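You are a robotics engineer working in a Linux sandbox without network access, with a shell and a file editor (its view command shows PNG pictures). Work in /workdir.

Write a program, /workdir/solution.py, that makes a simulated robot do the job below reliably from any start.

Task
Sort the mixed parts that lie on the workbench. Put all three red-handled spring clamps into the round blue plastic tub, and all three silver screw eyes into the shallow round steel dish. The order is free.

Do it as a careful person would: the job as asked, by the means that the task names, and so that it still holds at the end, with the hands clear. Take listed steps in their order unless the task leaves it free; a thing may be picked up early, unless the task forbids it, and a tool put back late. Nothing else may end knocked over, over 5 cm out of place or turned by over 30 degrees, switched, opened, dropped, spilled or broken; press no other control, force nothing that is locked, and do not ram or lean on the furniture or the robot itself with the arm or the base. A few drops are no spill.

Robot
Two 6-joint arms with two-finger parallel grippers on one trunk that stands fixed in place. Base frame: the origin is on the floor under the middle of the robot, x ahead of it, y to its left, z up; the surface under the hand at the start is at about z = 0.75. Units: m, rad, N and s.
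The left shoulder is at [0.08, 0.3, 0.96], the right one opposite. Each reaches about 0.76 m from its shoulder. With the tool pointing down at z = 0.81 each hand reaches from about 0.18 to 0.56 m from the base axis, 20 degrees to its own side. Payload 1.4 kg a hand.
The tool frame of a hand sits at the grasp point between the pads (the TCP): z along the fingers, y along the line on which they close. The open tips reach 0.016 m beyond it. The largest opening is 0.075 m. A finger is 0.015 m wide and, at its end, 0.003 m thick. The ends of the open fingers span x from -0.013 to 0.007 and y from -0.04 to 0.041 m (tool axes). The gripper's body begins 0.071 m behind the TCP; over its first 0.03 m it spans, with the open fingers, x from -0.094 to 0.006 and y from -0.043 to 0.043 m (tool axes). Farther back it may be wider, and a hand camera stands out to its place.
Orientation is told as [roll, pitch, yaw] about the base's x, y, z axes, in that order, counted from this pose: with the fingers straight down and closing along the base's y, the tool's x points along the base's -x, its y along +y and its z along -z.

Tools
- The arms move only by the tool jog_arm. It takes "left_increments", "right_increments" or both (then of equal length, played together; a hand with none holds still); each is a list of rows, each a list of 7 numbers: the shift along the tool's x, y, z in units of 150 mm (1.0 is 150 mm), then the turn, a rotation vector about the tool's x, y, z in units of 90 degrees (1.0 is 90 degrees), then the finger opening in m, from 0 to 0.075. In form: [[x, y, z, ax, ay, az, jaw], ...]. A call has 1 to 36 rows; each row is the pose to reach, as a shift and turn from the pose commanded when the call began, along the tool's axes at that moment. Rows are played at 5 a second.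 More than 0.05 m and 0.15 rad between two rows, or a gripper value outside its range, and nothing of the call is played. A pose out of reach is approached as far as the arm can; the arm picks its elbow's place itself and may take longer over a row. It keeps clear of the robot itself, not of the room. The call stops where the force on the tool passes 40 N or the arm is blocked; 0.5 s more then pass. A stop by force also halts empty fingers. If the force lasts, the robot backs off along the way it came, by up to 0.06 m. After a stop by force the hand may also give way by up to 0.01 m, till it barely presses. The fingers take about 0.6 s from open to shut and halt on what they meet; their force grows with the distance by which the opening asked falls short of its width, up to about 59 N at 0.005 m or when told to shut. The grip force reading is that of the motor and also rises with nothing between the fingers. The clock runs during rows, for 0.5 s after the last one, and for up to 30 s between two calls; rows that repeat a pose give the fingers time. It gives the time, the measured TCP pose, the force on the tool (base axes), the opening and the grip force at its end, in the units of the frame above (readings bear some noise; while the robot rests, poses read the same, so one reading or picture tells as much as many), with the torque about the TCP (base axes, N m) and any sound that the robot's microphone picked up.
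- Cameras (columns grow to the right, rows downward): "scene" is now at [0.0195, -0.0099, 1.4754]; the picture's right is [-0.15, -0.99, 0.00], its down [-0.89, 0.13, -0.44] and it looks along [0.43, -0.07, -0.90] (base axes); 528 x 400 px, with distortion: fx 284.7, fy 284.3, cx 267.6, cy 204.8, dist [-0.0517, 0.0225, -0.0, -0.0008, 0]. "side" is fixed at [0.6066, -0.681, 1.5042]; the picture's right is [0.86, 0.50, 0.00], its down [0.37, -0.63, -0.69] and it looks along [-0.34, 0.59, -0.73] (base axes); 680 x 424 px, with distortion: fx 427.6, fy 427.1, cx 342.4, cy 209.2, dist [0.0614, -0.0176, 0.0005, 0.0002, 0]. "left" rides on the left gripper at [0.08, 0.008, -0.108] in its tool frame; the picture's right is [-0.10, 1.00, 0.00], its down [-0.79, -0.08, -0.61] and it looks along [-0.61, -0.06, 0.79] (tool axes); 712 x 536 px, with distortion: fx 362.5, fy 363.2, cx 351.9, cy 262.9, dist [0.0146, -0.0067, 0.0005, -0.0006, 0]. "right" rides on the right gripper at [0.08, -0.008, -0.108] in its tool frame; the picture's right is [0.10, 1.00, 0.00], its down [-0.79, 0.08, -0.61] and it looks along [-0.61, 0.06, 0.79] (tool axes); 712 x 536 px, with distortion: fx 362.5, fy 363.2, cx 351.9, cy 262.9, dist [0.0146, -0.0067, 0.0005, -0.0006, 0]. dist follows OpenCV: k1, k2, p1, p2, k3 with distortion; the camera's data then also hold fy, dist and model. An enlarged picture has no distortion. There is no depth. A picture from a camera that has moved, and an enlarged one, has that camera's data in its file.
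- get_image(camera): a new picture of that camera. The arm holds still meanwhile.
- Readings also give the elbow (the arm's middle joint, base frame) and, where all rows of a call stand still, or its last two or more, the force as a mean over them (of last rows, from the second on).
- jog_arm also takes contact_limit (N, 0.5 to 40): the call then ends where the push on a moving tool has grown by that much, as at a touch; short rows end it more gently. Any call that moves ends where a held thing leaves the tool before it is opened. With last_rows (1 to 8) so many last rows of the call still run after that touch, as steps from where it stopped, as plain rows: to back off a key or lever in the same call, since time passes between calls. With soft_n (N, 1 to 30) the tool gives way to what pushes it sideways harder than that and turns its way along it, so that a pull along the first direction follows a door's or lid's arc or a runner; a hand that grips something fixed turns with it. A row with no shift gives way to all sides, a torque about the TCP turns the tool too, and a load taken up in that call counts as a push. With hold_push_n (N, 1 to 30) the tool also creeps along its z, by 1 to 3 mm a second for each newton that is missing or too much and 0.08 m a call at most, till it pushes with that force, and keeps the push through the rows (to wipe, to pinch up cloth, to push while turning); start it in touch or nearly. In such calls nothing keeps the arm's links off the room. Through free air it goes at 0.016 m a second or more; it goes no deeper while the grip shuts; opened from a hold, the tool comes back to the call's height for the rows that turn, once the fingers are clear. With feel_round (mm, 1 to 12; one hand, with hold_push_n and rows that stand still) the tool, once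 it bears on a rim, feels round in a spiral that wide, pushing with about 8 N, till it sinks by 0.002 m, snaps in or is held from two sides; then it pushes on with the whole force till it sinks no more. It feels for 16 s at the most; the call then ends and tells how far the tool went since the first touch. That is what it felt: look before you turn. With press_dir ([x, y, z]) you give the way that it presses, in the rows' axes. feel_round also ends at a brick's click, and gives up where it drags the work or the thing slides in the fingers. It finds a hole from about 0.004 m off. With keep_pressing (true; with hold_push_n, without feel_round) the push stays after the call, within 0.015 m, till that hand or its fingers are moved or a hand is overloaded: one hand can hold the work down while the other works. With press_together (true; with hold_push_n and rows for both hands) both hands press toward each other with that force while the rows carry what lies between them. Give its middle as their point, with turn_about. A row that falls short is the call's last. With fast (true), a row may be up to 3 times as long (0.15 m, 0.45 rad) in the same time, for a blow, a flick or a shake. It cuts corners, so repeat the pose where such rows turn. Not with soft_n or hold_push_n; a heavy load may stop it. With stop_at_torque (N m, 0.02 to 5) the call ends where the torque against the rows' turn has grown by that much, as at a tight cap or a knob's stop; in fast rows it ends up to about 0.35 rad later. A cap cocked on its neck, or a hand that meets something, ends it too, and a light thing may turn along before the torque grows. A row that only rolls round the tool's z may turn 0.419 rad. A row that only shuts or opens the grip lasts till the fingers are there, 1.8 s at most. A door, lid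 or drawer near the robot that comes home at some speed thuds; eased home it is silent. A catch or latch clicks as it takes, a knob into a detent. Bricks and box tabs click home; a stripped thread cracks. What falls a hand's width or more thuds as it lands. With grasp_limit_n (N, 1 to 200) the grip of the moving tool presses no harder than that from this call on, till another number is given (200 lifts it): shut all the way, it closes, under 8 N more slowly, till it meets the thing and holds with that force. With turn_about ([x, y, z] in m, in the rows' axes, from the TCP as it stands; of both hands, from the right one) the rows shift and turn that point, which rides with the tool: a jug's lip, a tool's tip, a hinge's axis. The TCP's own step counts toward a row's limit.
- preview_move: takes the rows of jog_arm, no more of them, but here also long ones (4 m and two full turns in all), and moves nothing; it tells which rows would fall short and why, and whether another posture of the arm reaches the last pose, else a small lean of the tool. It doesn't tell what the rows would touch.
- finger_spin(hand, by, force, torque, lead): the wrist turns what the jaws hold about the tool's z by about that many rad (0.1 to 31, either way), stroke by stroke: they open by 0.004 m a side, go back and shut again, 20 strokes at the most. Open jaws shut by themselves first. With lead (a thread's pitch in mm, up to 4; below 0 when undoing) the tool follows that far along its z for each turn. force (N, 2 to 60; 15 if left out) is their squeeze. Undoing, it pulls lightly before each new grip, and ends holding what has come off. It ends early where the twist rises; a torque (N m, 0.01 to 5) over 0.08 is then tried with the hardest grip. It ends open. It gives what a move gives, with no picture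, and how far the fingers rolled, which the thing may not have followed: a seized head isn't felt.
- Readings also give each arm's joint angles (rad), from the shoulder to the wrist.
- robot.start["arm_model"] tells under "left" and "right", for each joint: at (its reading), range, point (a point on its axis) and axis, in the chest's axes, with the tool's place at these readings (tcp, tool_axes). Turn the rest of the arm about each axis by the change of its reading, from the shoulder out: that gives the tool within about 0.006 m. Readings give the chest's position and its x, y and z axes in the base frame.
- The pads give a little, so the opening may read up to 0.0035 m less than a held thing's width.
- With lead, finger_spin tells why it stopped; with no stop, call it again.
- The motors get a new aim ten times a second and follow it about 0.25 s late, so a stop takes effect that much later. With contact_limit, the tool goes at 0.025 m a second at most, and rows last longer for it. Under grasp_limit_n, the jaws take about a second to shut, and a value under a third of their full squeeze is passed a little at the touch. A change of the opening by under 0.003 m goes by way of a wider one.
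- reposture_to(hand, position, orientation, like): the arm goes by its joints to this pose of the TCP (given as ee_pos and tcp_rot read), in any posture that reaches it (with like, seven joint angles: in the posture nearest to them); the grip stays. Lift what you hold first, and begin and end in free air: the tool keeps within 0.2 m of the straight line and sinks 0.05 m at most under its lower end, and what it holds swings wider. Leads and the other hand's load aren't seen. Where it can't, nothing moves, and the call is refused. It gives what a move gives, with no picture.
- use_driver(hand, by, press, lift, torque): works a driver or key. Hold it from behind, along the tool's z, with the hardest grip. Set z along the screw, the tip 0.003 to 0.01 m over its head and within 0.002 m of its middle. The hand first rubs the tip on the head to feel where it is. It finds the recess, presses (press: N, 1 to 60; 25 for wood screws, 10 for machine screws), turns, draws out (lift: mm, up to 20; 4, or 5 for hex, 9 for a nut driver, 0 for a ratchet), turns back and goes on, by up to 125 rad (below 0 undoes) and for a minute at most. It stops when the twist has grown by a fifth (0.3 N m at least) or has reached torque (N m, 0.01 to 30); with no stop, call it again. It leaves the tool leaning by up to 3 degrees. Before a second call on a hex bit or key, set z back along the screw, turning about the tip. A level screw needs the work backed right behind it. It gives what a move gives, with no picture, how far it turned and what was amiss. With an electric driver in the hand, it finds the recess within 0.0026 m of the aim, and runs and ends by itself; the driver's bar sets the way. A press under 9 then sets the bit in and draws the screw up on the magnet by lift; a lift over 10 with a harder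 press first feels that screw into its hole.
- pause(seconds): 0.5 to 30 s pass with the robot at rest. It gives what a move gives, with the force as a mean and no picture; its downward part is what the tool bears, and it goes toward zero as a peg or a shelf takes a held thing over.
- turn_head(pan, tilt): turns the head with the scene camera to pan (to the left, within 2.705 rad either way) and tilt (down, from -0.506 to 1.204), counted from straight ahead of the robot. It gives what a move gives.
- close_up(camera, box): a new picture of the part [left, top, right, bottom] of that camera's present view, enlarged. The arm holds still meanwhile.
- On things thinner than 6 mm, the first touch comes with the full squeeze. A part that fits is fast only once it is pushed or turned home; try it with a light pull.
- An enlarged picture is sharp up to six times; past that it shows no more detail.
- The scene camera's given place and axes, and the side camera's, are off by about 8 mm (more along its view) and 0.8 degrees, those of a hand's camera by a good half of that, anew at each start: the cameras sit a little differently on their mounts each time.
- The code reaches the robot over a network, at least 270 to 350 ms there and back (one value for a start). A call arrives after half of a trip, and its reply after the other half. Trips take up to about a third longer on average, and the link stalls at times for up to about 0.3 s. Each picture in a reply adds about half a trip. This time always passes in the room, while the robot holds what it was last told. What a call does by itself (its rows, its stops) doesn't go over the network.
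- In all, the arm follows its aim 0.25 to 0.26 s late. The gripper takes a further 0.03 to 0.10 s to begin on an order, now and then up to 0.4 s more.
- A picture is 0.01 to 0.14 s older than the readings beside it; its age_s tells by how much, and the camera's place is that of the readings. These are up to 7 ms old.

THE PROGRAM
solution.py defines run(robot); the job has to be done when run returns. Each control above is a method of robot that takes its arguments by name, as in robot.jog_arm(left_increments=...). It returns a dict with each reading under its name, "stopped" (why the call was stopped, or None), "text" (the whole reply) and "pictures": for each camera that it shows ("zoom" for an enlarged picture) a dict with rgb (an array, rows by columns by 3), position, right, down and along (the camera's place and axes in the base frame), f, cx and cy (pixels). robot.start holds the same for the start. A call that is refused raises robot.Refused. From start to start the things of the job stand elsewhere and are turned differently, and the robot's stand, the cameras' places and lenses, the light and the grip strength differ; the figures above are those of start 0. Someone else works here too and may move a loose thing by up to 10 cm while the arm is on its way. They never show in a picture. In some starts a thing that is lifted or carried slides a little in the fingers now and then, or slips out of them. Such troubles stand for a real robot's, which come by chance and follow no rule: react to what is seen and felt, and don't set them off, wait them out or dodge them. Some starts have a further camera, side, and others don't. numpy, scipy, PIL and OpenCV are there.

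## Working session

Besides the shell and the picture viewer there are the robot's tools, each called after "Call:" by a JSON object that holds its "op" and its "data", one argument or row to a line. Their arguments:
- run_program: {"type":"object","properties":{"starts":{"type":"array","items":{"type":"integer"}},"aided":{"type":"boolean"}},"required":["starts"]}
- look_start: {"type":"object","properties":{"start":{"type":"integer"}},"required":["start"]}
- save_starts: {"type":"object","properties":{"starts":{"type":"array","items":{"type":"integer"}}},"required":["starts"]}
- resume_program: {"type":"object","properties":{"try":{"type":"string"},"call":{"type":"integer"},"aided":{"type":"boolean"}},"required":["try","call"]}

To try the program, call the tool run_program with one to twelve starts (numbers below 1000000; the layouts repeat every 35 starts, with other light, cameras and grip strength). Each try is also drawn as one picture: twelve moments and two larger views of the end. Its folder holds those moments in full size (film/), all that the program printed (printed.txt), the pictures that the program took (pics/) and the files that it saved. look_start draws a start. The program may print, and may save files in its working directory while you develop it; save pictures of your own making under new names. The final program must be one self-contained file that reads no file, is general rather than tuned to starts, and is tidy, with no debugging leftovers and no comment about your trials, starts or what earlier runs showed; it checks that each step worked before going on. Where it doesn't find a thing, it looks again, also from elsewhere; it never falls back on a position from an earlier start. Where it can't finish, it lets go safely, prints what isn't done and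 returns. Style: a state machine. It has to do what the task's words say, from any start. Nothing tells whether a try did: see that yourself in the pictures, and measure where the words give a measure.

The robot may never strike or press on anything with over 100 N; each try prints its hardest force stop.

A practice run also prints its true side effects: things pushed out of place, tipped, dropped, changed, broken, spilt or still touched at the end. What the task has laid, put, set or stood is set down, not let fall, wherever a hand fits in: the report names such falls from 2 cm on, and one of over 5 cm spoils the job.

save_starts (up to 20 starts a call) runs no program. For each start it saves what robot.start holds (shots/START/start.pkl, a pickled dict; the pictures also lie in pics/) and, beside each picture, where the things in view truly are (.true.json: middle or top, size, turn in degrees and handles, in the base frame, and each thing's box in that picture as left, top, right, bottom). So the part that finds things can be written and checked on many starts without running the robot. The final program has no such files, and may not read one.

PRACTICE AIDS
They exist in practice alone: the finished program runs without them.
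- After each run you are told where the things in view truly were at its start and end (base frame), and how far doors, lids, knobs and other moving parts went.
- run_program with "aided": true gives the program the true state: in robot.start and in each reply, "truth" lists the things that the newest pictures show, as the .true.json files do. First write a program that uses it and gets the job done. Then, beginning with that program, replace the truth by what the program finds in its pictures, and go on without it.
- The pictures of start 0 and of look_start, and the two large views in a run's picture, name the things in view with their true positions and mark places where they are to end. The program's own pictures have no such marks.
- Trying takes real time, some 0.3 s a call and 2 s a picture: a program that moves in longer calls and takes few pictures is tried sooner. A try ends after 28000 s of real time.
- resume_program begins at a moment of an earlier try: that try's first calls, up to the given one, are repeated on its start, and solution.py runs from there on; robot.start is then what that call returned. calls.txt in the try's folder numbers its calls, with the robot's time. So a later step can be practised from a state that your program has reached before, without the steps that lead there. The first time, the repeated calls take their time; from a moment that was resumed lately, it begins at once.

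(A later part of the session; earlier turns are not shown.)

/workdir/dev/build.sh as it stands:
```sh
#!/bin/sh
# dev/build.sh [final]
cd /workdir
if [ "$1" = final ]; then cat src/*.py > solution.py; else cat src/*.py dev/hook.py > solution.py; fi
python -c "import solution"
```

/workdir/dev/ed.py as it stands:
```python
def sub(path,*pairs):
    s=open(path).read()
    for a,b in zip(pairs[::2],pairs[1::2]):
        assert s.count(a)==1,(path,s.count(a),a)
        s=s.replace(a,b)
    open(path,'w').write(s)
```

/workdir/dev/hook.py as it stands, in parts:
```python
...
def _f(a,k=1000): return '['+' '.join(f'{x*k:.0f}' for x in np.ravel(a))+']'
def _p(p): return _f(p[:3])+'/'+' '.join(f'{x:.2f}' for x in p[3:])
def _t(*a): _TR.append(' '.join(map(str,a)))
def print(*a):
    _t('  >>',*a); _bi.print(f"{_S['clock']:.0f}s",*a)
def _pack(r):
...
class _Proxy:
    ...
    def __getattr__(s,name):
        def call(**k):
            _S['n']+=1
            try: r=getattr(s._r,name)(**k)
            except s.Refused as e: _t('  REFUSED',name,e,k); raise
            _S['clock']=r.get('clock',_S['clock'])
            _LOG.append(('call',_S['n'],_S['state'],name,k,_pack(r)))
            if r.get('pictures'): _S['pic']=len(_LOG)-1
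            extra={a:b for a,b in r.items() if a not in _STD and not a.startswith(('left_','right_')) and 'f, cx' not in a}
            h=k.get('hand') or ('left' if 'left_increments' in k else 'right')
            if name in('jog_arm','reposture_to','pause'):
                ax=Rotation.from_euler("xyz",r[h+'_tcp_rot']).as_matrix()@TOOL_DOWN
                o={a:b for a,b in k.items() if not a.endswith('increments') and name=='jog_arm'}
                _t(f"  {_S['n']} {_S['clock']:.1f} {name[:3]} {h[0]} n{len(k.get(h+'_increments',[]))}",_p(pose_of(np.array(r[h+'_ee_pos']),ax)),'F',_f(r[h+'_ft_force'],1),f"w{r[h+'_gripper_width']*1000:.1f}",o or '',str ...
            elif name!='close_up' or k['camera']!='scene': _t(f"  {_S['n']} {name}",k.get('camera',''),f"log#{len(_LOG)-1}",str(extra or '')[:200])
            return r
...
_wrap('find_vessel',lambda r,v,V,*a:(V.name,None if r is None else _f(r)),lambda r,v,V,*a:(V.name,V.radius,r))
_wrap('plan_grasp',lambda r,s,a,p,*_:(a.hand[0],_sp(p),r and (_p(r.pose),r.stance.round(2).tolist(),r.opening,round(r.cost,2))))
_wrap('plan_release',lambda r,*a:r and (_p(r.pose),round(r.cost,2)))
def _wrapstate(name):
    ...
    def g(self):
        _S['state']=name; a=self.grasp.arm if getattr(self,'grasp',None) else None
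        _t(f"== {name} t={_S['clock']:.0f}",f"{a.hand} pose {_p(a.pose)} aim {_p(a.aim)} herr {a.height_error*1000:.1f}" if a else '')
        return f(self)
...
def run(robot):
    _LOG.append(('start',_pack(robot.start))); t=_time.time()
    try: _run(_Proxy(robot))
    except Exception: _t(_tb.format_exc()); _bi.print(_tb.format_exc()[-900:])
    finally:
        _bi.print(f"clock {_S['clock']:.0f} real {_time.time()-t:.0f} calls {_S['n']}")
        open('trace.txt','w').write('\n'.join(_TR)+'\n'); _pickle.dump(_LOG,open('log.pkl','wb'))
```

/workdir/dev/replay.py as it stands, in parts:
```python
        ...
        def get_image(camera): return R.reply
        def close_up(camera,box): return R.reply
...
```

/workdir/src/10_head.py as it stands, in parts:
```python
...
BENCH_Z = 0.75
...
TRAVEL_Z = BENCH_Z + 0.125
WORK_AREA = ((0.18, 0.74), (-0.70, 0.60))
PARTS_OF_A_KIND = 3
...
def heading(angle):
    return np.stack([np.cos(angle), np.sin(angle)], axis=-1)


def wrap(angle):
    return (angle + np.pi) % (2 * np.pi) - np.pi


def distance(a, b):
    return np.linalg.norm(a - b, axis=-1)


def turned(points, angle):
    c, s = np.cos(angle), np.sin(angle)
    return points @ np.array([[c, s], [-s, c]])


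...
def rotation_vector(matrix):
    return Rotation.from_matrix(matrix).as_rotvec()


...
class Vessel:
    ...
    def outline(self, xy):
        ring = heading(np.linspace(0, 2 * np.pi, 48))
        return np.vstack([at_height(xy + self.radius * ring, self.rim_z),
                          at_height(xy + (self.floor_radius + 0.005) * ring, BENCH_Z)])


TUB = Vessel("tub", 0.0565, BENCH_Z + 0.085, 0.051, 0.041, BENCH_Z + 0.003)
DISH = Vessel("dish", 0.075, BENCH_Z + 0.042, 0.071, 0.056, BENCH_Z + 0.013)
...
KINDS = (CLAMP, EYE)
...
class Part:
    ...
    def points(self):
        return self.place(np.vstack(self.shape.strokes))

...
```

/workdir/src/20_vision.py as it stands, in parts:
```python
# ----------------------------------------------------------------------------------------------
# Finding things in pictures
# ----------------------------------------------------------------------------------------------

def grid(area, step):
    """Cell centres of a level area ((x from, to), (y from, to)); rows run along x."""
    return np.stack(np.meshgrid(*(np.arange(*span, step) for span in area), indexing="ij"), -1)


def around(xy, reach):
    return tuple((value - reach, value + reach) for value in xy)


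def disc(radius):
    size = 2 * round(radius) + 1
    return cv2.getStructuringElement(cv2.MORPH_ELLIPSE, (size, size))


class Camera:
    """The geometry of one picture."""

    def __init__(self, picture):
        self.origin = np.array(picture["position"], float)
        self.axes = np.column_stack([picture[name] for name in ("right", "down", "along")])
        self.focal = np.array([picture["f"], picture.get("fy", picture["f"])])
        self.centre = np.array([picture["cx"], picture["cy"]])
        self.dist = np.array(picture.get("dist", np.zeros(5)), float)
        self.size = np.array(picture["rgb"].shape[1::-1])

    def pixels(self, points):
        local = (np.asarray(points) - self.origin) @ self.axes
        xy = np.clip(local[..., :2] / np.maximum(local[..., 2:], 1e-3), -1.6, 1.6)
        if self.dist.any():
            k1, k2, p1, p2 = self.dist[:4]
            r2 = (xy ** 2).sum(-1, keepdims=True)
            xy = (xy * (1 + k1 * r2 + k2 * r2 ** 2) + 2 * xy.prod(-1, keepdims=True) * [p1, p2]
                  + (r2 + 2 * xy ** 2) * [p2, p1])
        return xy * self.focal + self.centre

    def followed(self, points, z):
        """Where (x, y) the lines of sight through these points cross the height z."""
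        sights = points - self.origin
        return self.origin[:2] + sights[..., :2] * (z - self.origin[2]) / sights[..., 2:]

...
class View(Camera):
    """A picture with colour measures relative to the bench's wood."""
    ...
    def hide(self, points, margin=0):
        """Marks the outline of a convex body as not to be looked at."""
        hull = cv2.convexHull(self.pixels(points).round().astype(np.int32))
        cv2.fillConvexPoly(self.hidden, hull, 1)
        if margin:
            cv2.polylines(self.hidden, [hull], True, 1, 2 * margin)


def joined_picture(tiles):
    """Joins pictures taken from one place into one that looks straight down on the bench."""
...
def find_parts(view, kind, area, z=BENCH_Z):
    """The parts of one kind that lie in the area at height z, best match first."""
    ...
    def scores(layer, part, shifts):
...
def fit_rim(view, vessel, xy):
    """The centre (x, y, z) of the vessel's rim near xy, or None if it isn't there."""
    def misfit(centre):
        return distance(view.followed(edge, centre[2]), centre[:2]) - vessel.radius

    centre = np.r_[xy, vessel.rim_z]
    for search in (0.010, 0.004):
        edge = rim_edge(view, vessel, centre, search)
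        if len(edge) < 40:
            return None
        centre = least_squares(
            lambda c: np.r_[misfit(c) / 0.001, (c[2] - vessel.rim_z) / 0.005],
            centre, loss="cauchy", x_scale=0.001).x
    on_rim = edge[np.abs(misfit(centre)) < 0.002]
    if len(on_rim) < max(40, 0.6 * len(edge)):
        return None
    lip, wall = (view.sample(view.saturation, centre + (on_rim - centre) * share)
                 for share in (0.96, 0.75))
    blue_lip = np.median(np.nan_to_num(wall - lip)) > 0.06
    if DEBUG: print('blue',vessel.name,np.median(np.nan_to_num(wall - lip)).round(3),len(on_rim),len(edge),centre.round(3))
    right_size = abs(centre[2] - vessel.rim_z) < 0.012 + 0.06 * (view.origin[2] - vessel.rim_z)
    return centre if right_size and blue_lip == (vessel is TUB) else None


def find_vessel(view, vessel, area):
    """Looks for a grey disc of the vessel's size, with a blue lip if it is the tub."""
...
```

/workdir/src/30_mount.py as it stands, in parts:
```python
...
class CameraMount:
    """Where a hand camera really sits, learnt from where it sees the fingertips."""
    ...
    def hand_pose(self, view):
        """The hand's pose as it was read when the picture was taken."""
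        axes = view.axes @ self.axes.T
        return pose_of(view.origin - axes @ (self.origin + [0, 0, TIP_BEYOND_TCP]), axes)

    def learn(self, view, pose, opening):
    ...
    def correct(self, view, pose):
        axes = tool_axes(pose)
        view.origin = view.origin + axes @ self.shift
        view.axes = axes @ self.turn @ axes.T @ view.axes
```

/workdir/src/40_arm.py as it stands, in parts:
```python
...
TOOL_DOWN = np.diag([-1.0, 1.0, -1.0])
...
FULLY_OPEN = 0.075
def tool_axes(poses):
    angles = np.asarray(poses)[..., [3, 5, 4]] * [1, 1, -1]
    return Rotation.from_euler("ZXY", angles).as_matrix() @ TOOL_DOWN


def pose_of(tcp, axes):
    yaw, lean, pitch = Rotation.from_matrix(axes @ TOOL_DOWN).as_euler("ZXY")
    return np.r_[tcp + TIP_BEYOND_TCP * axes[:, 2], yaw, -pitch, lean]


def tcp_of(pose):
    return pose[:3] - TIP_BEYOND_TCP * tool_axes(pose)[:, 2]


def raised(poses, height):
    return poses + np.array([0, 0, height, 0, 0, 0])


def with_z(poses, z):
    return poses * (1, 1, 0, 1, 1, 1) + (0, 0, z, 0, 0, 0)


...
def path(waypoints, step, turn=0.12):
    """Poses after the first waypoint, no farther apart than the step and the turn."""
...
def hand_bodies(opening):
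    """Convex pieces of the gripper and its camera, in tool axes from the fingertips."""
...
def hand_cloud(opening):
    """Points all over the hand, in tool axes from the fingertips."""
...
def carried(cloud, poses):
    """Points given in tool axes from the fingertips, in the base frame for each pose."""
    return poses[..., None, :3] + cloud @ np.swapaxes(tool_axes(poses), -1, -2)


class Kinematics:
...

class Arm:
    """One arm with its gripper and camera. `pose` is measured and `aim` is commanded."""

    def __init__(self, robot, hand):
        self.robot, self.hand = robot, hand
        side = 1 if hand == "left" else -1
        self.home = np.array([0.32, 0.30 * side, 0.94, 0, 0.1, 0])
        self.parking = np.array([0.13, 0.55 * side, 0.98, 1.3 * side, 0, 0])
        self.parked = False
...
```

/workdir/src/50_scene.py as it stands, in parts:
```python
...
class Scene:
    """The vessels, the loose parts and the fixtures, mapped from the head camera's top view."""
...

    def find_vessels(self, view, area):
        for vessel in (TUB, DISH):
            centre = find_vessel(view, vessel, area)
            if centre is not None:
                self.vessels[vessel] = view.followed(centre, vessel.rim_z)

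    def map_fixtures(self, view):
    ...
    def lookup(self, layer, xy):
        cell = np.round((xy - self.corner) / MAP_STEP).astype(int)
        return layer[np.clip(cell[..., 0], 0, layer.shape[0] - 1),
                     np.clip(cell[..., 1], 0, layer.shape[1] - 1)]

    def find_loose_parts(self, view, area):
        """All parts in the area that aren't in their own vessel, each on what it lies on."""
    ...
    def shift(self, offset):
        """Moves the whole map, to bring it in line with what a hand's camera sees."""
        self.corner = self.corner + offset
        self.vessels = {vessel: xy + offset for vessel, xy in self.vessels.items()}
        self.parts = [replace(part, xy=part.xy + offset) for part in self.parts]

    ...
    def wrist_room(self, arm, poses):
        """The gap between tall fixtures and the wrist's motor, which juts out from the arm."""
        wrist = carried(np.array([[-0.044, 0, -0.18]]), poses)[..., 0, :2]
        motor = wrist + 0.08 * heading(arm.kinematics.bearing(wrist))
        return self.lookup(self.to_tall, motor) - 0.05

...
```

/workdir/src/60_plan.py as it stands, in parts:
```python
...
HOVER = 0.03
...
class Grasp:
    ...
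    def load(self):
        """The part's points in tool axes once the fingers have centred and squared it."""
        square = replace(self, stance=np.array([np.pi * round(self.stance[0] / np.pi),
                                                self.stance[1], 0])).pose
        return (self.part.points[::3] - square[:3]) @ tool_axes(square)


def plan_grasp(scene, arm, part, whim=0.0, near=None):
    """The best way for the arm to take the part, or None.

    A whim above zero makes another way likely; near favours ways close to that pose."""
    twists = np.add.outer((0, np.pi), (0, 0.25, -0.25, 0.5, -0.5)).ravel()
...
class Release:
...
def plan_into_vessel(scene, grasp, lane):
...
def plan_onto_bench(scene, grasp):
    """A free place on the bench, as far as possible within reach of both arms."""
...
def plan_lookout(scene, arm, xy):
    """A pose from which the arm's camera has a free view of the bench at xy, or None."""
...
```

```bash
cd /workdir; python - <<'E'
import sys; sys.path.insert(0,'dev')
from ed import sub
sub('src/20_vision.py',"""    blue_lip = np.median(np.nan_to_num(wall - lip)) > 0.06
    if DEBUG: print('blue',vessel.name,np.median(np.nan_to_num(wall - lip)).round(3),len(on_rim),len(edge),centre.round(3))
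""","""    blueness = np.median(np.nan_to_num(wall - lip))
    right_colour = blueness > 0.09 if vessel is TUB else blueness < 0.06
""","return centre if right_size and blue_lip == (vessel is TUB) else None","return centre if right_colour and right_size else None")
s=open('src/40_arm.py').read()
a=s.index('class Arm:')
s=s[:a]+'''class Stopped(Exception):
    """A move ended short of its goal."""


class Arm:
    """One arm with its gripper and camera. `pose` is measured and `aim` is commanded."""

    def __init__(self, robot, hand):
        self.robot, self.hand = robot, hand
        side = 1 if hand == "left" else -1
        self.parking = np.array([0.13, 0.55 * side, 0.98, 1.3 * side, 0, 0])
        self.home = np.array([0.32, 0.30 * side, 0.94, 0, 0.1, 0])
        self.standby = np.array([0.39, 0.32 * side, 0.89, 0, 0.1, 0])   # over the bench
        self.parked = False
        self.kinematics = Kinematics(robot.start, hand)
        self.height_error = 0.0     # by how much the readings lie above the bench's frame
        self.opening = FULLY_OPEN
        self.read(robot.start)
        self.aim = self.pose
        view = View(robot.start["pictures"][hand])
        self.mount = CameraMount(view, self.pose)
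        self.mount.learn(view, self.pose, self.width)

    @property
    def holds(self):
        return self.opening == 0 and self.width > 0.002

    def read(self, reply):
        axes = Rotation.from_euler("xyz", reply[f"{self.hand}_tcp_rot"]).as_matrix() @ TOOL_DOWN
        pose = pose_of(np.array(reply[f"{self.hand}_ee_pos"]), axes)
        self.pose = raised(pose, -self.height_error)
        self.width = reply[f"{self.hand}_gripper_width"]

    def correct_height(self, error):
        """Takes in that something of known height was met this much higher than expected."""
        self.height_error += error
        self.pose, self.aim = raised(self.pose, -error), raised(self.aim, -error)

    def rows(self, poses):
        axes, tcp = tool_axes(self.aim), tcp_of(self.aim)
        rows = [[*(tcp_of(pose) - tcp) @ axes / 0.15,
                 *rotation_vector(axes.T @ tool_axes(pose)) / (np.pi / 2), self.opening]
                for pose in poses]
        return {f"{self.hand}_increments": np.array(rows).tolist()}

    def can_follow(self, *waypoints):
        rows = self.rows(path([self.aim, *waypoints], 0.06, 0.5))
        return f"{self.hand} hand would fall short" not in self.robot.preview_move(**rows)

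    def jog(self, poses, **options):
        reply = self.robot.jog_arm(**self.rows(poses), **options)
        self.read(reply)
        # A call that is cut short leaves the robot's own aim about where the hand has got to.
        cut_short = reply["stopped"] or any("out of reach" in key for key in reply)
        self.aim = self.pose if cut_short else poses[-1]
        if reply["stopped"]:
            raise Stopped(reply["stopped"].split(";")[0])

    def move(self, *waypoints, step=0.03):
        poses = path([self.aim, *waypoints], step)
        for first in range(0, len(poses), 30):
            piece = poses[first:first + 30]
            self.jog(piece)
            miss = np.abs(self.pose - piece[-1])
            if miss[:3].max() > 0.03 or miss[3:].max() > 0.15:
                raise Stopped("the hand fell short of its goal")

    def sink_to(self, goal):
        """Comes down slowly, allowing for the lag that the last descent has shown."""
        aim = goal + self.aim - self.pose
        self.move(with_z(aim, self.aim[2]), aim, step=0.006)

    def touch_down(self, z):
        """Lets the hand sink until it bears on something; tells how far above z that is."""
        rows = int(np.clip((self.pose[2] - z + 0.025) / 0.003, 6, 30))
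        self.jog([self.aim] * rows, hold_push_n=4, press_dir=(-tool_axes(self.aim)[2]).tolist())
        self.aim = with_z(self.aim, self.pose[2] - 0.01)    # the soft joints give by about this
        return self.pose[2] - z

    def set_fingers(self, opening):
        self.opening = opening
        self.jog([self.aim] * 2)

    def rise(self):
        if self.aim[2] < TRAVEL_Z - 0.005:
            self.move(raised(self.aim, 0.005), with_z(self.aim, TRAVEL_Z + 0.005), step=0.02)

    def park(self):
        """Takes the arm out of the head camera's view."""
        if not self.parked:
            self.rise()
            self.move(self.home)
            self.swing_to(self.parking)
            self.parked = True

    def unpark(self):
        if self.parked:
            self.parked = False
            self.swing_to(self.home)

    def swing_to(self, pose):
        """Goes by the joints, which is only for free air."""
        angles = Rotation.from_matrix(tool_axes(pose) @ TOOL_DOWN).as_euler("xyz")
        tcp = tcp_of(raised(pose, self.height_error))
        reply = self.robot.reposture_to(hand=self.hand, position=tcp.tolist(),
                                        orientation=angles.tolist())
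        self.read(reply)
        self.aim = self.pose if reply["stopped"] else pose

    def look(self):
        """A picture from the hand's camera, with the hand itself marked as hidden."""
        view = View(self.robot.get_image(camera=self.hand)["pictures"][self.hand])
        view.origin[2] -= self.height_error
        self.pose = self.mount.hand_pose(view)
        if self.width > 0.03:
            self.mount.learn(view, self.pose, self.width)
        self.mount.correct(view, self.pose)
        for body in hand_bodies(self.width)[:-1]:
            view.hide(carried(body, self.pose), 2)
        return view


'''
open('src/40_arm.py','w').write(s)

sub('src/50_scene.py','''    def find_vessels(self, view, area):
        for vessel in (TUB, DISH):
            centre = find_vessel(view, vessel, area)
            if centre is not None:
                self.vessels[vessel] = view.followed(centre, vessel.rim_z)
''','''    def find_vessels(self, view, area, vessels=(TUB, DISH)):
        for vessel in vessels:
            centre = find_vessel(view, vessel, area)
            if centre is not None:
                self.vessels[vessel] = view.followed(centre, vessel.rim_z)

    def vessel_moved(self, view, area):
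        """Whether the view shows a vessel in the area well away from its place on the map."""
        seen = ((find_vessel(view, vessel, area), xy) for vessel, xy in self.vessels.items())
        return any(centre is not None and distance(centre[:2], xy) > 0.03 for centre, xy in seen)
''')
sub('src/60_plan.py','''        return (self.part.points[::3] - square[:3]) @ tool_axes(square)
''','''        return (self.part.points[::3] - square[:3]) @ tool_axes(square)

    def moved_to(self, part):
        """The same grasp on the part as it is seen now, whichever end is taken for its front."""
        half_turns = np.round(wrap(part.yaw - self.part.yaw) / np.pi)
        return replace(self, part=part, stance=self.stance - (np.pi * half_turns, 0, 0))
''')
open('src/70_states.py','w').write('''# ----------------------------------------------------------------------------------------------
# The state machine
# ----------------------------------------------------------------------------------------------

class State(enum.Enum):
    SURVEY = enum.auto()        # map the bench with the head camera
    CHOOSE = enum.auto()        # pick the next part, the arm and the grasp
    SEARCH = enum.auto()        # look for what is missing with a hand camera
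    APPROACH = enum.auto()      # go over the part and find it again
    DESCEND = enum.auto()       # come down until the fingertips stand astride it
    GRIP = enum.auto()          # shut the fingers and lift
    CARRY = enum.auto()         # go over the vessel and find it again
    RELOCATE = enum.auto()      # stand back and find the vessel with the head camera
    SET_ASIDE = enum.auto()     # go over a free place on the bench instead
    LOWER = enum.auto()         # set the part down
    LET_GO = enum.auto()        # open the fingers and draw back
    RECOVER = enum.auto()       # get clear after a move that was stopped or refused
    FINISH = enum.auto()        # clear the hands and report
    DONE = enum.auto()


class Sorter:
    MOST_SURVEYS = 30
    MOST_SETBACKS = 5           # with a part that stays in one place
    MOST_REPEATS = 4            # of steps within one try

    def __init__(self, robot):
        self.robot = robot
        self.arms = [Arm(robot, "right"), Arm(robot, "left")]
        self.arm = self.arms[0]     # the one at work
        robot.turn_head(pan=0, tilt=1.05)
        self.head = Camera(robot.get_image(camera="scene")["pictures"]["scene"])
        self.scene = self.grasp = self.release = None
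        self.sorted = dict.fromkeys(KINDS, 0)
        self.setbacks = []          # the parts as they lay when a try on them failed
        self.lookouts = None        # places still to be searched
        self.surveys = self.repeats = 0

    def run(self):
        state = State.SURVEY
        while state is not State.DONE:
            try:
                state = getattr(self, state.name.lower())()
            except (Stopped, self.robot.Refused) as trouble:
                print(f"Trouble in {state.name}: {trouble}")
                self.repeats += 1
                state = State.RECOVER if self.repeats <= 4 * self.MOST_REPEATS else State.DONE
        self.report()

    # -- helpers -------------------------------------------------------------------------------

    def setback(self, reason):
        """Ends a try whose hand is empty."""
        print(f"{self.grasp.part.kind.name}: {reason}")
        self.setbacks.append(self.grasp.part)
        self.grasp = self.lookouts = None
        return State.SURVEY

    def setbacks_with(self, part):
        return sum(other.kind is part.kind and distance(other.xy, part.xy) < 0.035
                   for other in self.setbacks)

    def may_repeat(self):
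        self.repeats += 1
        return self.repeats <= self.MOST_REPEATS

    def candidates(self):
        """The sure parts, and doubtful ones for as many as are still missing."""
        found = []
        for kind in KINDS:
            parts = [part for part in self.scene.parts if part.kind is kind
                     and self.setbacks_with(part) < (self.MOST_SETBACKS
                                                     if part.score > kind.scores[1] else 2)]
            parts.sort(key=lambda part: -part.score)
            found += [part for rank, part in enumerate(parts) if part.score > kind.scores[1]
                      or rank < PARTS_OF_A_KIND - self.sorted[kind]]
        return found

    def lane(self, kind):
        return kind.lanes[self.sorted[kind] % PARTS_OF_A_KIND]

    def top_view(self):
        """The bench from above, joined from three enlarged pictures of the head camera."""
        tiles = []
        for y in (-0.42, -0.06, 0.3):
            near, far = self.head.pixels([(x, y, BENCH_Z) for x in WORK_AREA[0]])
            half = self.head.size / self.head.size[1] * (near[1] - far[1]) / 2
            frame = np.clip([(near + far) / 2 - half, (near + far) / 2 + half], 0, self.head.size)
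            reply = self.robot.close_up(camera="scene", box=frame.astype(int).ravel().tolist())
            tiles.append(reply["pictures"]["zoom"])
        return View(joined_picture(tiles))

    def bring_out(self, arm):
        if arm is not self.arm:
            self.arm.park()
        self.arm = arm
        arm.unpark()

    def travel(self, goal):
        """Crosses the bench above everything low, with a detour if the post is in the way."""
        arm = self.arm
        poses = np.vstack([arm.aim, path([arm.aim, goal], 0.02)])
        room = np.minimum(self.scene.room(poses, hand_cloud(arm.opening)),
                          self.scene.wrist_room(arm, poses))
        if room.min() < min(0.015, room[0] - 0.002, room[-1] - 0.002):
            arm.move(arm.standby, goal)
        else:
            arm.move(goal)

    def find_again(self, view, part, reach):
        """The parts of its kind around where the part was, the likeliest to be it first."""
        tub = self.scene.vessels.get(TUB)
        if tub is not None:
            view.hide(TUB.outline(tub))
        parts = find_parts(view, part.kind, around(part.xy, reach + 0.055), part.z)
        return sorted((seen for seen in parts if distance(seen.xy, part.xy) < reach),
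                      key=lambda seen: distance(seen.xy, part.xy) - 0.08 * seen.score
                      + 0.03 * abs(wrap(seen.yaw - part.yaw)))

    def look_past_load(self):
        view = self.arm.look()
        view.hide(carried(self.grasp.load, self.arm.pose), 12)
        return view

    def report(self):
        for kind, count in self.sorted.items():
            missing = PARTS_OF_A_KIND - count
            if missing > 0:
                print(f"Not done: {missing} of the {kind.name}s didn't get into the {kind.vessel.name}")
            else:
                print(f"Done: the {kind.name}s are in the {kind.vessel.name}")

    # -- states --------------------------------------------------------------------------------

    def survey(self):
        self.surveys += 1
        if self.surveys > self.MOST_SURVEYS:
            return State.FINISH
        for arm in self.arms:
            arm.park()
        self.scene = Scene(self.top_view(), self.scene.vessels if self.scene else {})
        self.repeats = 0
        return State.CHOOSE

    def choose(self):
        plans = []
        parts = [part for part in self.candidates() if part.kind.vessel in self.scene.vessels]
        for part in sorted(parts, key=lambda part: (self.setbacks_with(part), part.xy[0])):
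            setbacks = self.setbacks_with(part)
            for arm in self.arms:
                if distance(part.xy, arm.kinematics.base) > 0.68:
                    continue
                grasp = plan_grasp(self.scene, arm, part, whim=0.6 * setbacks)
                if grasp:
                    release = plan_into_vessel(self.scene, grasp, self.lane(part.kind))
                    plans.append((grasp.cost + setbacks + (release.cost if release else 8), grasp))
            if any(cost < 3.5 for cost, _ in plans):
                break
        if not plans:
            done = min(self.sorted.values()) >= PARTS_OF_A_KIND
            return State.FINISH if done else State.SEARCH
        self.grasp = min(plans, key=lambda plan: plan[0])[1]
        return State.APPROACH

    def search(self):
        scene = self.scene
        if self.lookouts is None:
            behind = [xy + (vessel.radius + 0.025) * heading(np.arctan2(xy[1], xy[0]))
                      for vessel, xy in scene.vessels.items()]
            self.lookouts = behind + [np.array([0.45, y]) for y in (-0.42, -0.18, 0.1, 0.38)]
        if not self.lookouts:
            return State.FINISH
        xy = self.lookouts.pop(0)
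        for arm in sorted(self.arms, key=lambda arm: distance(xy, arm.kinematics.base)):
            pose = plan_lookout(scene, arm, xy)
            if pose is not None:
                self.bring_out(arm)
                arm.opening = FULLY_OPEN
                self.travel(pose)
                view, area = arm.look(), around(xy, 0.2)
                scene.find_vessels(view, area, {TUB, DISH} - set(scene.vessels))
                seen = [part for part in scene.find_loose_parts(view, area)
                        if part.score > part.kind.scores[1]]
                scene.parts = seen + [part for part in scene.parts if not any(
                    distance(part.xy, other.xy) < 0.035 for other in seen)]
                break
        return State.CHOOSE

    def approach(self):
        scene, arm, part = self.scene, self.grasp.arm, self.grasp.part
        self.bring_out(arm)
        if not arm.can_follow(self.grasp.look, self.grasp.pose):
            return self.setback("the arm can't take the planned pose")
        arm.opening = FULLY_OPEN
        self.travel(self.grasp.look)
        view = arm.look()
        unmarked = view.hidden.copy()
        seen = self.find_again(view, part, 0.075)
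        if not seen or seen[0].score < part.kind.scores[1] - 0.1:
            return self.setback("it isn't where it was seen")
        offset = seen[0].xy - part.xy
        if np.linalg.norm(offset) < 0.045 and abs(np.sin(seen[0].yaw - part.yaw)) < 0.4:
            scene.shift(offset)
        elif not self.setbacks_with(part):
            return self.setback("it has been moved")
        view.hidden = unmarked
        if scene.vessel_moved(view, around(part.xy, 0.16)) and not self.setbacks_with(part):
            return self.setback("a vessel close by has been moved")
        scene.parts = seen + [other for other in scene.parts if other.kind is not part.kind
                              or distance(other.xy, seen[0].xy) > 0.05]
        grasp = plan_grasp(scene, arm, seen[0], 0.6 * self.setbacks_with(part), near=arm.aim)
        if grasp is None:
            return self.setback("there is no room to take it")
        self.grasp = grasp
        change = np.abs(grasp.look - arm.aim)
        if (change[:3].max() > 0.05 or change[3:].max() > 0.35) and self.may_repeat():
            return State.APPROACH
        return State.DESCEND

    def descend(self):
        arm = self.arm
        arm.opening = self.grasp.opening
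        arm.move(self.grasp.look)
        arm.move(raised(self.grasp.pose, HOVER), step=0.01)
        for attempt in range(4):
            seen = self.find_again(arm.look(), self.grasp.part, 0.03)
            if seen:
                self.grasp = self.grasp.moved_to(seen[0])
            pose = self.grasp.pose
            miss = with_z(pose - arm.pose, 0)
            ahead, aside = np.abs(turned(miss[:2], -pose[3]))
            if abs(miss[3]) > 0.4:
                return self.setback("it doesn't lie as it was seen to")
            if attempt and ahead < 0.003 + 0.0005 * attempt and aside < 0.005 + 0.001 * attempt:
                return State.GRIP
            if attempt:
                arm.move(raised(arm.aim, HOVER), step=0.015)
            arm.move(arm.aim + miss, step=0.004)
            error = arm.touch_down(pose[2])
            if abs(error) > 0.02:
                return self.setback("the fingertips didn't find the surface")
            arm.correct_height(error)
        return self.setback("the fingers didn't come to stand astride it")

    def grip(self):
        arm, grasp, kind = self.arm, self.grasp, self.grasp.part.kind
        if grasp.stance[2]:
            # On a leaning hand the lower fingertip rises as the fingers close.
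            arm.set_fingers(kind.snug_opening)
            arm.touch_down(arm.pose[2])
        arm.set_fingers(0)
        if not kind.held_widths[0] < arm.width < kind.held_widths[1]:
            arm.set_fingers(grasp.opening)
            return self.setback("the fingers didn't get a good hold")
        top = grasp.look
        if self.scene.lookup(self.scene.to_edge, top[:2]) < 0.05:
            top[:2] = arm.aim[:2]
        arm.move(raised(arm.aim, HOVER), top, step=0.02)
        self.repeats = 0
        return State.CARRY if arm.holds else self.setback("it slipped out while being lifted")

    def carry(self):
        scene, arm, kind = self.scene, self.arm, self.grasp.part.kind
        release = plan_into_vessel(scene, self.grasp, self.lane(kind))
        if release is None:
            return State.SET_ASIDE
        self.travel(release.look)
        if not arm.holds:
            return self.setback("it slipped out while being carried")
        expected = scene.vessels[kind.vessel]
        centre = find_vessel(self.look_past_load(), kind.vessel, around(expected, 0.12))
        if centre is None or distance(centre[:2], expected) > 0.07:
            print(f"The {kind.vessel.name} isn't where it was seen")
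            return State.RELOCATE if self.may_repeat() else State.SET_ASIDE
        scene.vessels[kind.vessel] = centre[:2]
        if distance(centre[:2], expected) > 0.035:
            return State.CARRY if self.may_repeat() else State.SET_ASIDE
        arm.correct_height(centre[2] - kind.vessel.rim_z)
        self.release = plan_into_vessel(scene, self.grasp, self.lane(kind))
        return State.LOWER if self.release else State.SET_ASIDE

    def relocate(self):
        self.travel(self.arm.standby)
        self.scene.find_vessels(self.top_view(), WORK_AREA)
        return State.CARRY

    def set_aside(self):
        self.release = plan_onto_bench(self.scene, self.grasp) or Release(None, self.grasp.pose, 0)
        self.setbacks.append(self.grasp.part)
        self.travel(self.release.look)
        return State.LOWER

    def lower(self):
        arm, pose, vessel = self.arm, self.release.pose, self.release.vessel
        arm.move(self.release.look)
        if vessel is TUB:
            arm.move(with_z(pose, TUB.rim_z - 0.012), step=0.008)
            centre = fit_rim(self.look_past_load(), TUB, self.scene.vessels[TUB])
            if centre is not None:
                arm.correct_height(centre[2] - TUB.rim_z)
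                pose = pose + np.r_[centre[:2] - self.scene.vessels[TUB], 0, 0, 0, 0]
            for height in (0.012, 0):
                arm.sink_to(raised(pose, height))
        else:
            arm.move(raised(pose, HOVER), step=0.01)
            arm.sink_to(raised(pose, 0.02))
            arm.touch_down(self.release.floor_z)
        if not arm.holds:
            return self.setback("it slipped out while being lowered")
        if arm.pose[2] > self.release.floor_z + 0.047:
            raise Stopped("something is in the way")
        return State.LET_GO

    def let_go(self):
        arm, kind, vessel = self.arm, self.grasp.part.kind, self.release.vessel
        arm.set_fingers(max(kind.snug_opening, arm.width + 0.009))
        arm.rise()
        arm.set_fingers(0)
        if arm.holds:
            raise Stopped("the part stayed between the fingers")
        if vessel:
            arm.set_fingers(FULLY_OPEN)
            view = arm.look()
            self.sorted[kind] += 1
            print(f"{kind.name} {self.sorted[kind]} is in the {vessel.name}")
        self.grasp = self.lookouts = None
        return State.SURVEY

    def recover(self):
        arm = self.arm
        if arm.holds and self.repeats > 2 * self.MOST_REPEATS:
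            arm.touch_down(BENCH_Z)
            arm.set_fingers(self.grasp.opening)
        arm.rise()
        if arm.holds:
            return State.CARRY if self.repeats <= self.MOST_REPEATS else State.SET_ASIDE
        return self.setback("the try was broken off") if self.grasp else State.SURVEY

    def finish(self):
        for arm in self.arms:
            arm.park()
        return State.DONE


def run(robot):
    Sorter(robot).run()
''')
sub('dev/hook.py',"""def print(*a):
    _t('  >>',*a); _bi.print(f"{_S['clock']:.0f}s",*a)""","""class _Abort(BaseException): pass
_MAXTROUBLE=5
def print(*a):
    _t('  >>',*a); s=' '.join(map(str,a))
    if ' is in the ' in s: return
    _bi.print(f"{_S['clock']:.0f}s",s[:110])
    if not s.startswith(('Done','Not done')):
        _S['tr']=_S.get('tr',0)+1
        if _S['tr']>_MAXTROUBLE: raise _Abort""",
"    except Exception: _t(","    except _Abort: _bi.print('aborted by the harness')\n    except Exception: _t(",
"""if a not in _STD and not a.startswith(('left_','right_')) and 'f, cx' not in a}""","""if a not in _STD and not a.startswith(('left_','right_','stopped')) and 'f, cx' not in a and 'joints allow' not in a}""",
"if not a.endswith('increments') and name=='jog_arm'}","if not a.endswith(('increments','dir')) and name=='jog_arm'}",
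"round(r.cost,2))))\n_wrap('plan_release',lambda r,*a:r and (_p(r.pose),round(r.cost,2)))","float(round(r.cost,2)))))\n_wrap('plan_release',lambda r,*a:r and (_p(r.pose),float(round(r.cost,2))))\n_fr=fit_rim\ndef fit_rim(v,V,xy):\n    r=_fr(v,V,xy)\n    if _S['state']=='lower': _t('     fit_rim',_f(xy),None if r is None else _f(r))\n    return r",
"a=self.grasp.arm if getattr(self,'grasp',None) else None","a=self.arm",
"""            _S['n']+=1
""","""            _S['n']+=1
            if _S['clock']>900: raise _Abort
""")
E
dev/build.sh
```

```text
(no output)
```

Call:
{"op": "run_program", "data": {
  "starts": [1,10,5,13],
  "aided": true
}}

```text
start 1: the program ran to its end; ended at 388 s after 192 calls; force stops 0; side effects: none; picture: runs/010_start1/film.png
truly, at the start (base frame, m): spring clamp middle [0.466, -0.099, 0.756], turned 94.0 degrees; nut tub middle [0.559, -0.155, 0.792], turned -107.0 degrees; spring clamp middle [0.571, -0.396, 0.756], turned 51.0 degrees; spring clamp middle [0.514, -0.312, 0.756], turned 153.0 degrees; screw eye middle [0.465, 0.304, 0.753], turned -85.0 degrees; steel parts dish middle [0.543, 0.086, 0.771], turned -10.0 degrees; screw eye middle [0.379, 0.026, 0.753], turned 9.0 degrees; screw eye middle [0.553, 0.225, 0.753], turned 7.0 degrees; clamp lever middle [0.481, -0.097, 0.756], turned to -0.0 degrees (shut 0.0, open 27.0); clamp lever middle [0.52, -0.297, 0.756], turned to -0.0 degrees (shut 0.0, open 27.0); clamp lever middle [0.584, -0.406, 0.756], turned to -0.0 degrees (shut 0.0, open 27.0)
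truly, at the end (base frame, m): spring clamp middle [0.592, -0.125, 0.76], turned -2.0 degrees; nut tub middle [0.592, -0.126, 0.792], turned -122.0 degrees; spring clamp middle [0.589, -0.132, 0.771], turned 10.0 degrees; spring clamp middle [0.601, -0.126, 0.772], turned 174.0 degrees; screw eye middle [0.545, 0.06, 0.767], turned -28.0 degrees; steel parts dish middle [0.543, 0.086, 0.771], turned -10.0 degrees; screw eye middle [0.563, 0.092, 0.767], turned -26.0 degrees; screw eye middle [0.549, 0.076, 0.772], turned -28.0 degrees
truly, parts that move: clamp lever turns from 0 (shut) to 27 (open) degrees: -0 at the start, -0 to -0 on the way, -0 at the end; clamp lever turns from 0 (shut) to 27 (open) degrees: -0 at the start, -0 to -0 on the way, -0 at the end; clamp lever turns from 0 (shut) to 27 (open) degrees: -0 at the start, -0 to -0 on the way, -0 at the end; clamp lever turns from 0 (shut) to 27 (open) degrees: -0 at the start, -0 to -0 on the way, -0 at the end; clamp lever turns from 0 (shut) to 27 (open) degrees: 25.5 at the start, 25.5 to 25.5 on the way, 25.5 at the end; clamp lever turns from 0 (shut) to 27 (open) degrees: 25.6 at the start, 25.6 to 25.6 on the way, 25.6 at the end; clamp lever turns from 0 (shut) to 27 (open) degrees: 25.9 at the start, 25.9 to 25.9 on the way, 25.9 at the end; clamp lever turns from 0 (shut) to 27 (open) degrees: 26 at the start, 26 to 26 on the way, 26 at the end
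386s Done: the spring clamps are in the tub
386s Done: the screw eyes are in the dish
clock 386 real 775 calls 192

start 10: the program ran to its end; ended at 369 s after 188 calls; force stops 0; side effects: none; picture: runs/010_start10/film.png
truly, at the start (base frame, m): spring clamp middle [0.365, -0.229, 0.756], turned -32.0 degrees; nut tub middle [0.487, -0.067, 0.792], turned -38.0 degrees; spring clamp middle [0.574, -0.216, 0.756], turned -162.0 degrees; spring clamp middle [0.464, -0.202, 0.756], turned -174.0 degrees; screw eye middle [0.492, 0.222, 0.753], turned -155.0 degrees; steel parts dish middle [0.53, 0.1, 0.771], turned -90.0 degrees; screw eye middle [0.405, 0.202, 0.753], turned -81.0 degrees; screw eye middle [0.421, 0.324, 0.753], turned 144.0 degrees; clamp lever middle [0.357, -0.243, 0.756], turned to -0.0 degrees (shut 0.0, open 27.0); clamp lever middle [0.461, -0.187, 0.756], turned to -0.0 degrees (shut 0.0, open 27.0); clamp lever middle [0.569, -0.201, 0.756], turned to -0.0 degrees (shut 0.0, open 27.0)
truly, at the end (base frame, m): spring clamp middle [0.48, -0.045, 0.76], turned 41.0 degrees; nut tub middle [0.485, -0.047, 0.792], turned -29.0 degrees; spring clamp middle [0.503, -0.046, 0.784], turned -147.0 degrees; spring clamp middle [0.5, -0.049, 0.772], turned -145.0 degrees; screw eye middle [0.526, 0.101, 0.773], turned 152.0 degrees; steel parts dish middle [0.53, 0.1, 0.771], turned -90.0 degrees; screw eye middle [0.542, 0.109, 0.767], turned -27.0 degrees; screw eye middle [0.523, 0.082, 0.767], turned 149.0 degrees
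truly, parts that move: clamp lever turns from 0 (shut) to 27 (open) degrees: -0 at the start, -0 to -0 on the way, -0 at the end; clamp lever turns from 0 (shut) to 27 (open) degrees: -0 at the start, -0 to -0 on the way, -0 at the end; clamp lever turns from 0 (shut) to 27 (open) degrees: -0 at the start, -0 to -0 on the way, -0 at the end; clamp lever turns from 0 (shut) to 27 (open) degrees: 26.9 at the start, 26.9 to 26.9 on the way, 26.9 at the end; clamp lever turns from 0 (shut) to 27 (open) degrees: 27 at the start, 27 to 27 on the way, 27 at the end; clamp lever turns from 0 (shut) to 27 (open) degrees: 27 at the start, 27 to 27 on the way, 27 at the end; clamp lever turns from 0 (shut) to 27 (open) degrees: 27 at the start, 27 to 27 on the way, 27 at the end; clamp lever turns from 0 (shut) to 27 (open) degrees: 27 at the start, 27 to 27 on the way, 27 at the end
368s Done: the spring clamps are in the tub
368s Done: the screw eyes are in the dish
clock 368 real 720 calls 188

start 5: the program ran to its end; ended at 434 s after 215 calls; force stops 1, the hardest at 40 N; side effects: none; picture: runs/010_start5/film.png
truly, at the start (base frame, m): spring clamp middle [0.314, -0.294, 0.756], turned 137.0 degrees; nut tub middle [0.418, -0.241, 0.792], turned -11.0 degrees; spring clamp middle [0.451, -0.467, 0.756], turned -66.0 degrees; spring clamp middle [0.376, -0.383, 0.756], turned -161.0 degrees; screw eye middle [0.449, 0.141, 0.753], turned 118.0 degrees; steel parts dish middle [0.445, -0.002, 0.771], turned -4.0 degrees; screw eye middle [0.29, -0.095, 0.753], turned 18.0 degrees; screw eye middle [0.334, 0.279, 0.753], turned 23.0 degrees; clamp lever middle [0.324, -0.282, 0.756], turned to -0.0 degrees (shut 0.0, open 27.0);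 clamp lever middle [0.37, -0.368, 0.756], turned to -0.0 degrees (shut 0.0, open 27.0); clamp tray middle [0.562, 0.31, 0.766], turned -90.0 degrees; clamp lever middle [0.437, -0.474, 0.756], turned to -0.0 degrees (shut 0.0, open 27.0); eye tray middle [0.562, 0.465, 0.766], turned -90.0 degrees
truly, at the end (base frame, m): spring clamp middle [0.436, -0.244, 0.784], turned -170.0 degrees; nut tub middle [0.424, -0.238, 0.792], turned -7.0 degrees; spring clamp middle [0.425, -0.23, 0.772], turned 8.0 degrees; spring clamp middle [0.437, -0.246, 0.76], turned -173.0 degrees; screw eye middle [0.463, -0.005, 0.771], turned 144.0 degrees; steel parts dish middle [0.445, -0.002, 0.771], turned -4.0 degrees; screw eye middle [0.432, 0.008, 0.767], turned 39.0 degrees; screw eye middle [0.446, -0.028, 0.771], turned -37.0 degrees
truly, parts that move: clamp lever turns from 0 (shut) to 27 (open) degrees: -0 at the start, -0 to -0 on the way, -0 at the end; clamp lever turns from 0 (shut) to 27 (open) degrees: -0 at the start, -0 to -0 on the way, -0 at the end; clamp lever turns from 0 (shut) to 27 (open) degrees: -0 at the start, -0 to -0 on the way, -0 at the end; capture button slides from 0 (shut) to 2 (open) mm: -0 at the start, -0 to -0 on the way, -0 at the end; clamp lever turns from 0 (shut) to 27 (open) degrees: -0 at the start, -0 to -0 on the way, -0 at the end; clamp lever turns from 0 (shut) to 27 (open) degrees: 27 at the start, 27 to 27 on the way, 27 at the end; clamp lever turns from 0 (shut) to 27 (open) degrees: 27 at the start, 27 to 27 on the way, 27 at the end; clamp lever turns from 0 (shut) to 27 (open) degrees: 27 at the start, 27 to 27 on the way, 27 at the end
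91s Trouble in GRIP: stopped in row 1 (right hand): the force on the tool passed its limit at 40 N (the readings a
94s spring clamp: the try was broken off
432s Done: the spring clamps are in the tub
432s Done: the screw eyes are in the dish
clock 432 real 841 calls 215

start 13: the program ran to its end; ended at 363 s after 192 calls; force stops 0; side effects: none; picture: runs/010_start13/film.png
truly, at the start (base frame, m): spring clamp middle [0.432, -0.239, 0.756], turned -29.0 degrees; nut tub middle [0.476, -0.143, 0.792], turned 179.0 degrees; spring clamp middle [0.532, -0.354, 0.756], turned -10.0 degrees; spring clamp middle [0.351, -0.251, 0.756], turned 162.0 degrees; screw eye middle [0.455, 0.189, 0.753], turned 32.0 degrees; steel parts dish middle [0.493, 0.007, 0.771], turned -91.0 degrees; screw eye middle [0.338, -0.048, 0.753], turned -13.0 degrees; screw eye middle [0.345, 0.192, 0.753], turned -13.0 degrees; clamp lever middle [0.355, -0.236, 0.756], turned to -0.0 degrees (shut 0.0, open 27.0); clamp lever middle [0.425, -0.254, 0.756], turned to -0.0 degrees (shut 0.0, open 27.0); clamp tray middle [0.612, 0.36, 0.766], turned -90.0 degrees; clamp lever middle [0.53, -0.37, 0.756], turned to -0.0 degrees (shut 0.0, open 27.0)
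truly, at the end (base frame, m): spring clamp middle [0.476, -0.133, 0.772], turned 23.0 degrees; nut tub middle [0.484, -0.138, 0.792], turned -177.0 degrees; spring clamp middle [0.471, -0.119, 0.756], turned 23.0 degrees; spring clamp middle [0.498, -0.142, 0.76], turned -161.0 degrees; screw eye middle [0.502, 0.001, 0.772], turned -32.0 degrees; steel parts dish middle [0.493, 0.007, 0.771], turned -91.0 degrees; screw eye middle [0.513, 0.016, 0.767], turned -30.0 degrees; screw eye middle [0.494, -0.015, 0.767], turned -35.0 degrees
truly, parts that move: clamp lever turns from 0 (shut) to 27 (open) degrees: -0 at the start, -0 to -0 on the way, -0 at the end; clamp lever turns from 0 (shut) to 27 (open) degrees: -0 at the start, -0 to -0 on the way, -0 at the end; clamp lever turns from 0 (shut) to 27 (open) degrees: -0 at the start, -0 to -0 on the way, -0 at the end; clamp lever turns from 0 (shut) to 27 (open) degrees: -0 at the start, -0 to -0 on the way, -0 at the end; clamp lever turns from 0 (shut) to 27 (open) degrees: 27 at the start, 27 to 27 on the way, 27 at the end; clamp lever turns from 0 (shut) to 27 (open) degrees: 27 at the start, 27 to 27 on the way, 27 at the end; clamp lever turns from 0 (shut) to 27 (open) degrees: 27 at the start, 27 to 27 on the way, 27 at the end; clamp lever turns from 0 (shut) to 27 (open) degrees: 27 at the start, 27 to 27 on the way, 27 at the end
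362s Done: the spring clamps are in the tub
362s Done: the screw eyes are in the dish
clock 362 real 720 calls 192
```

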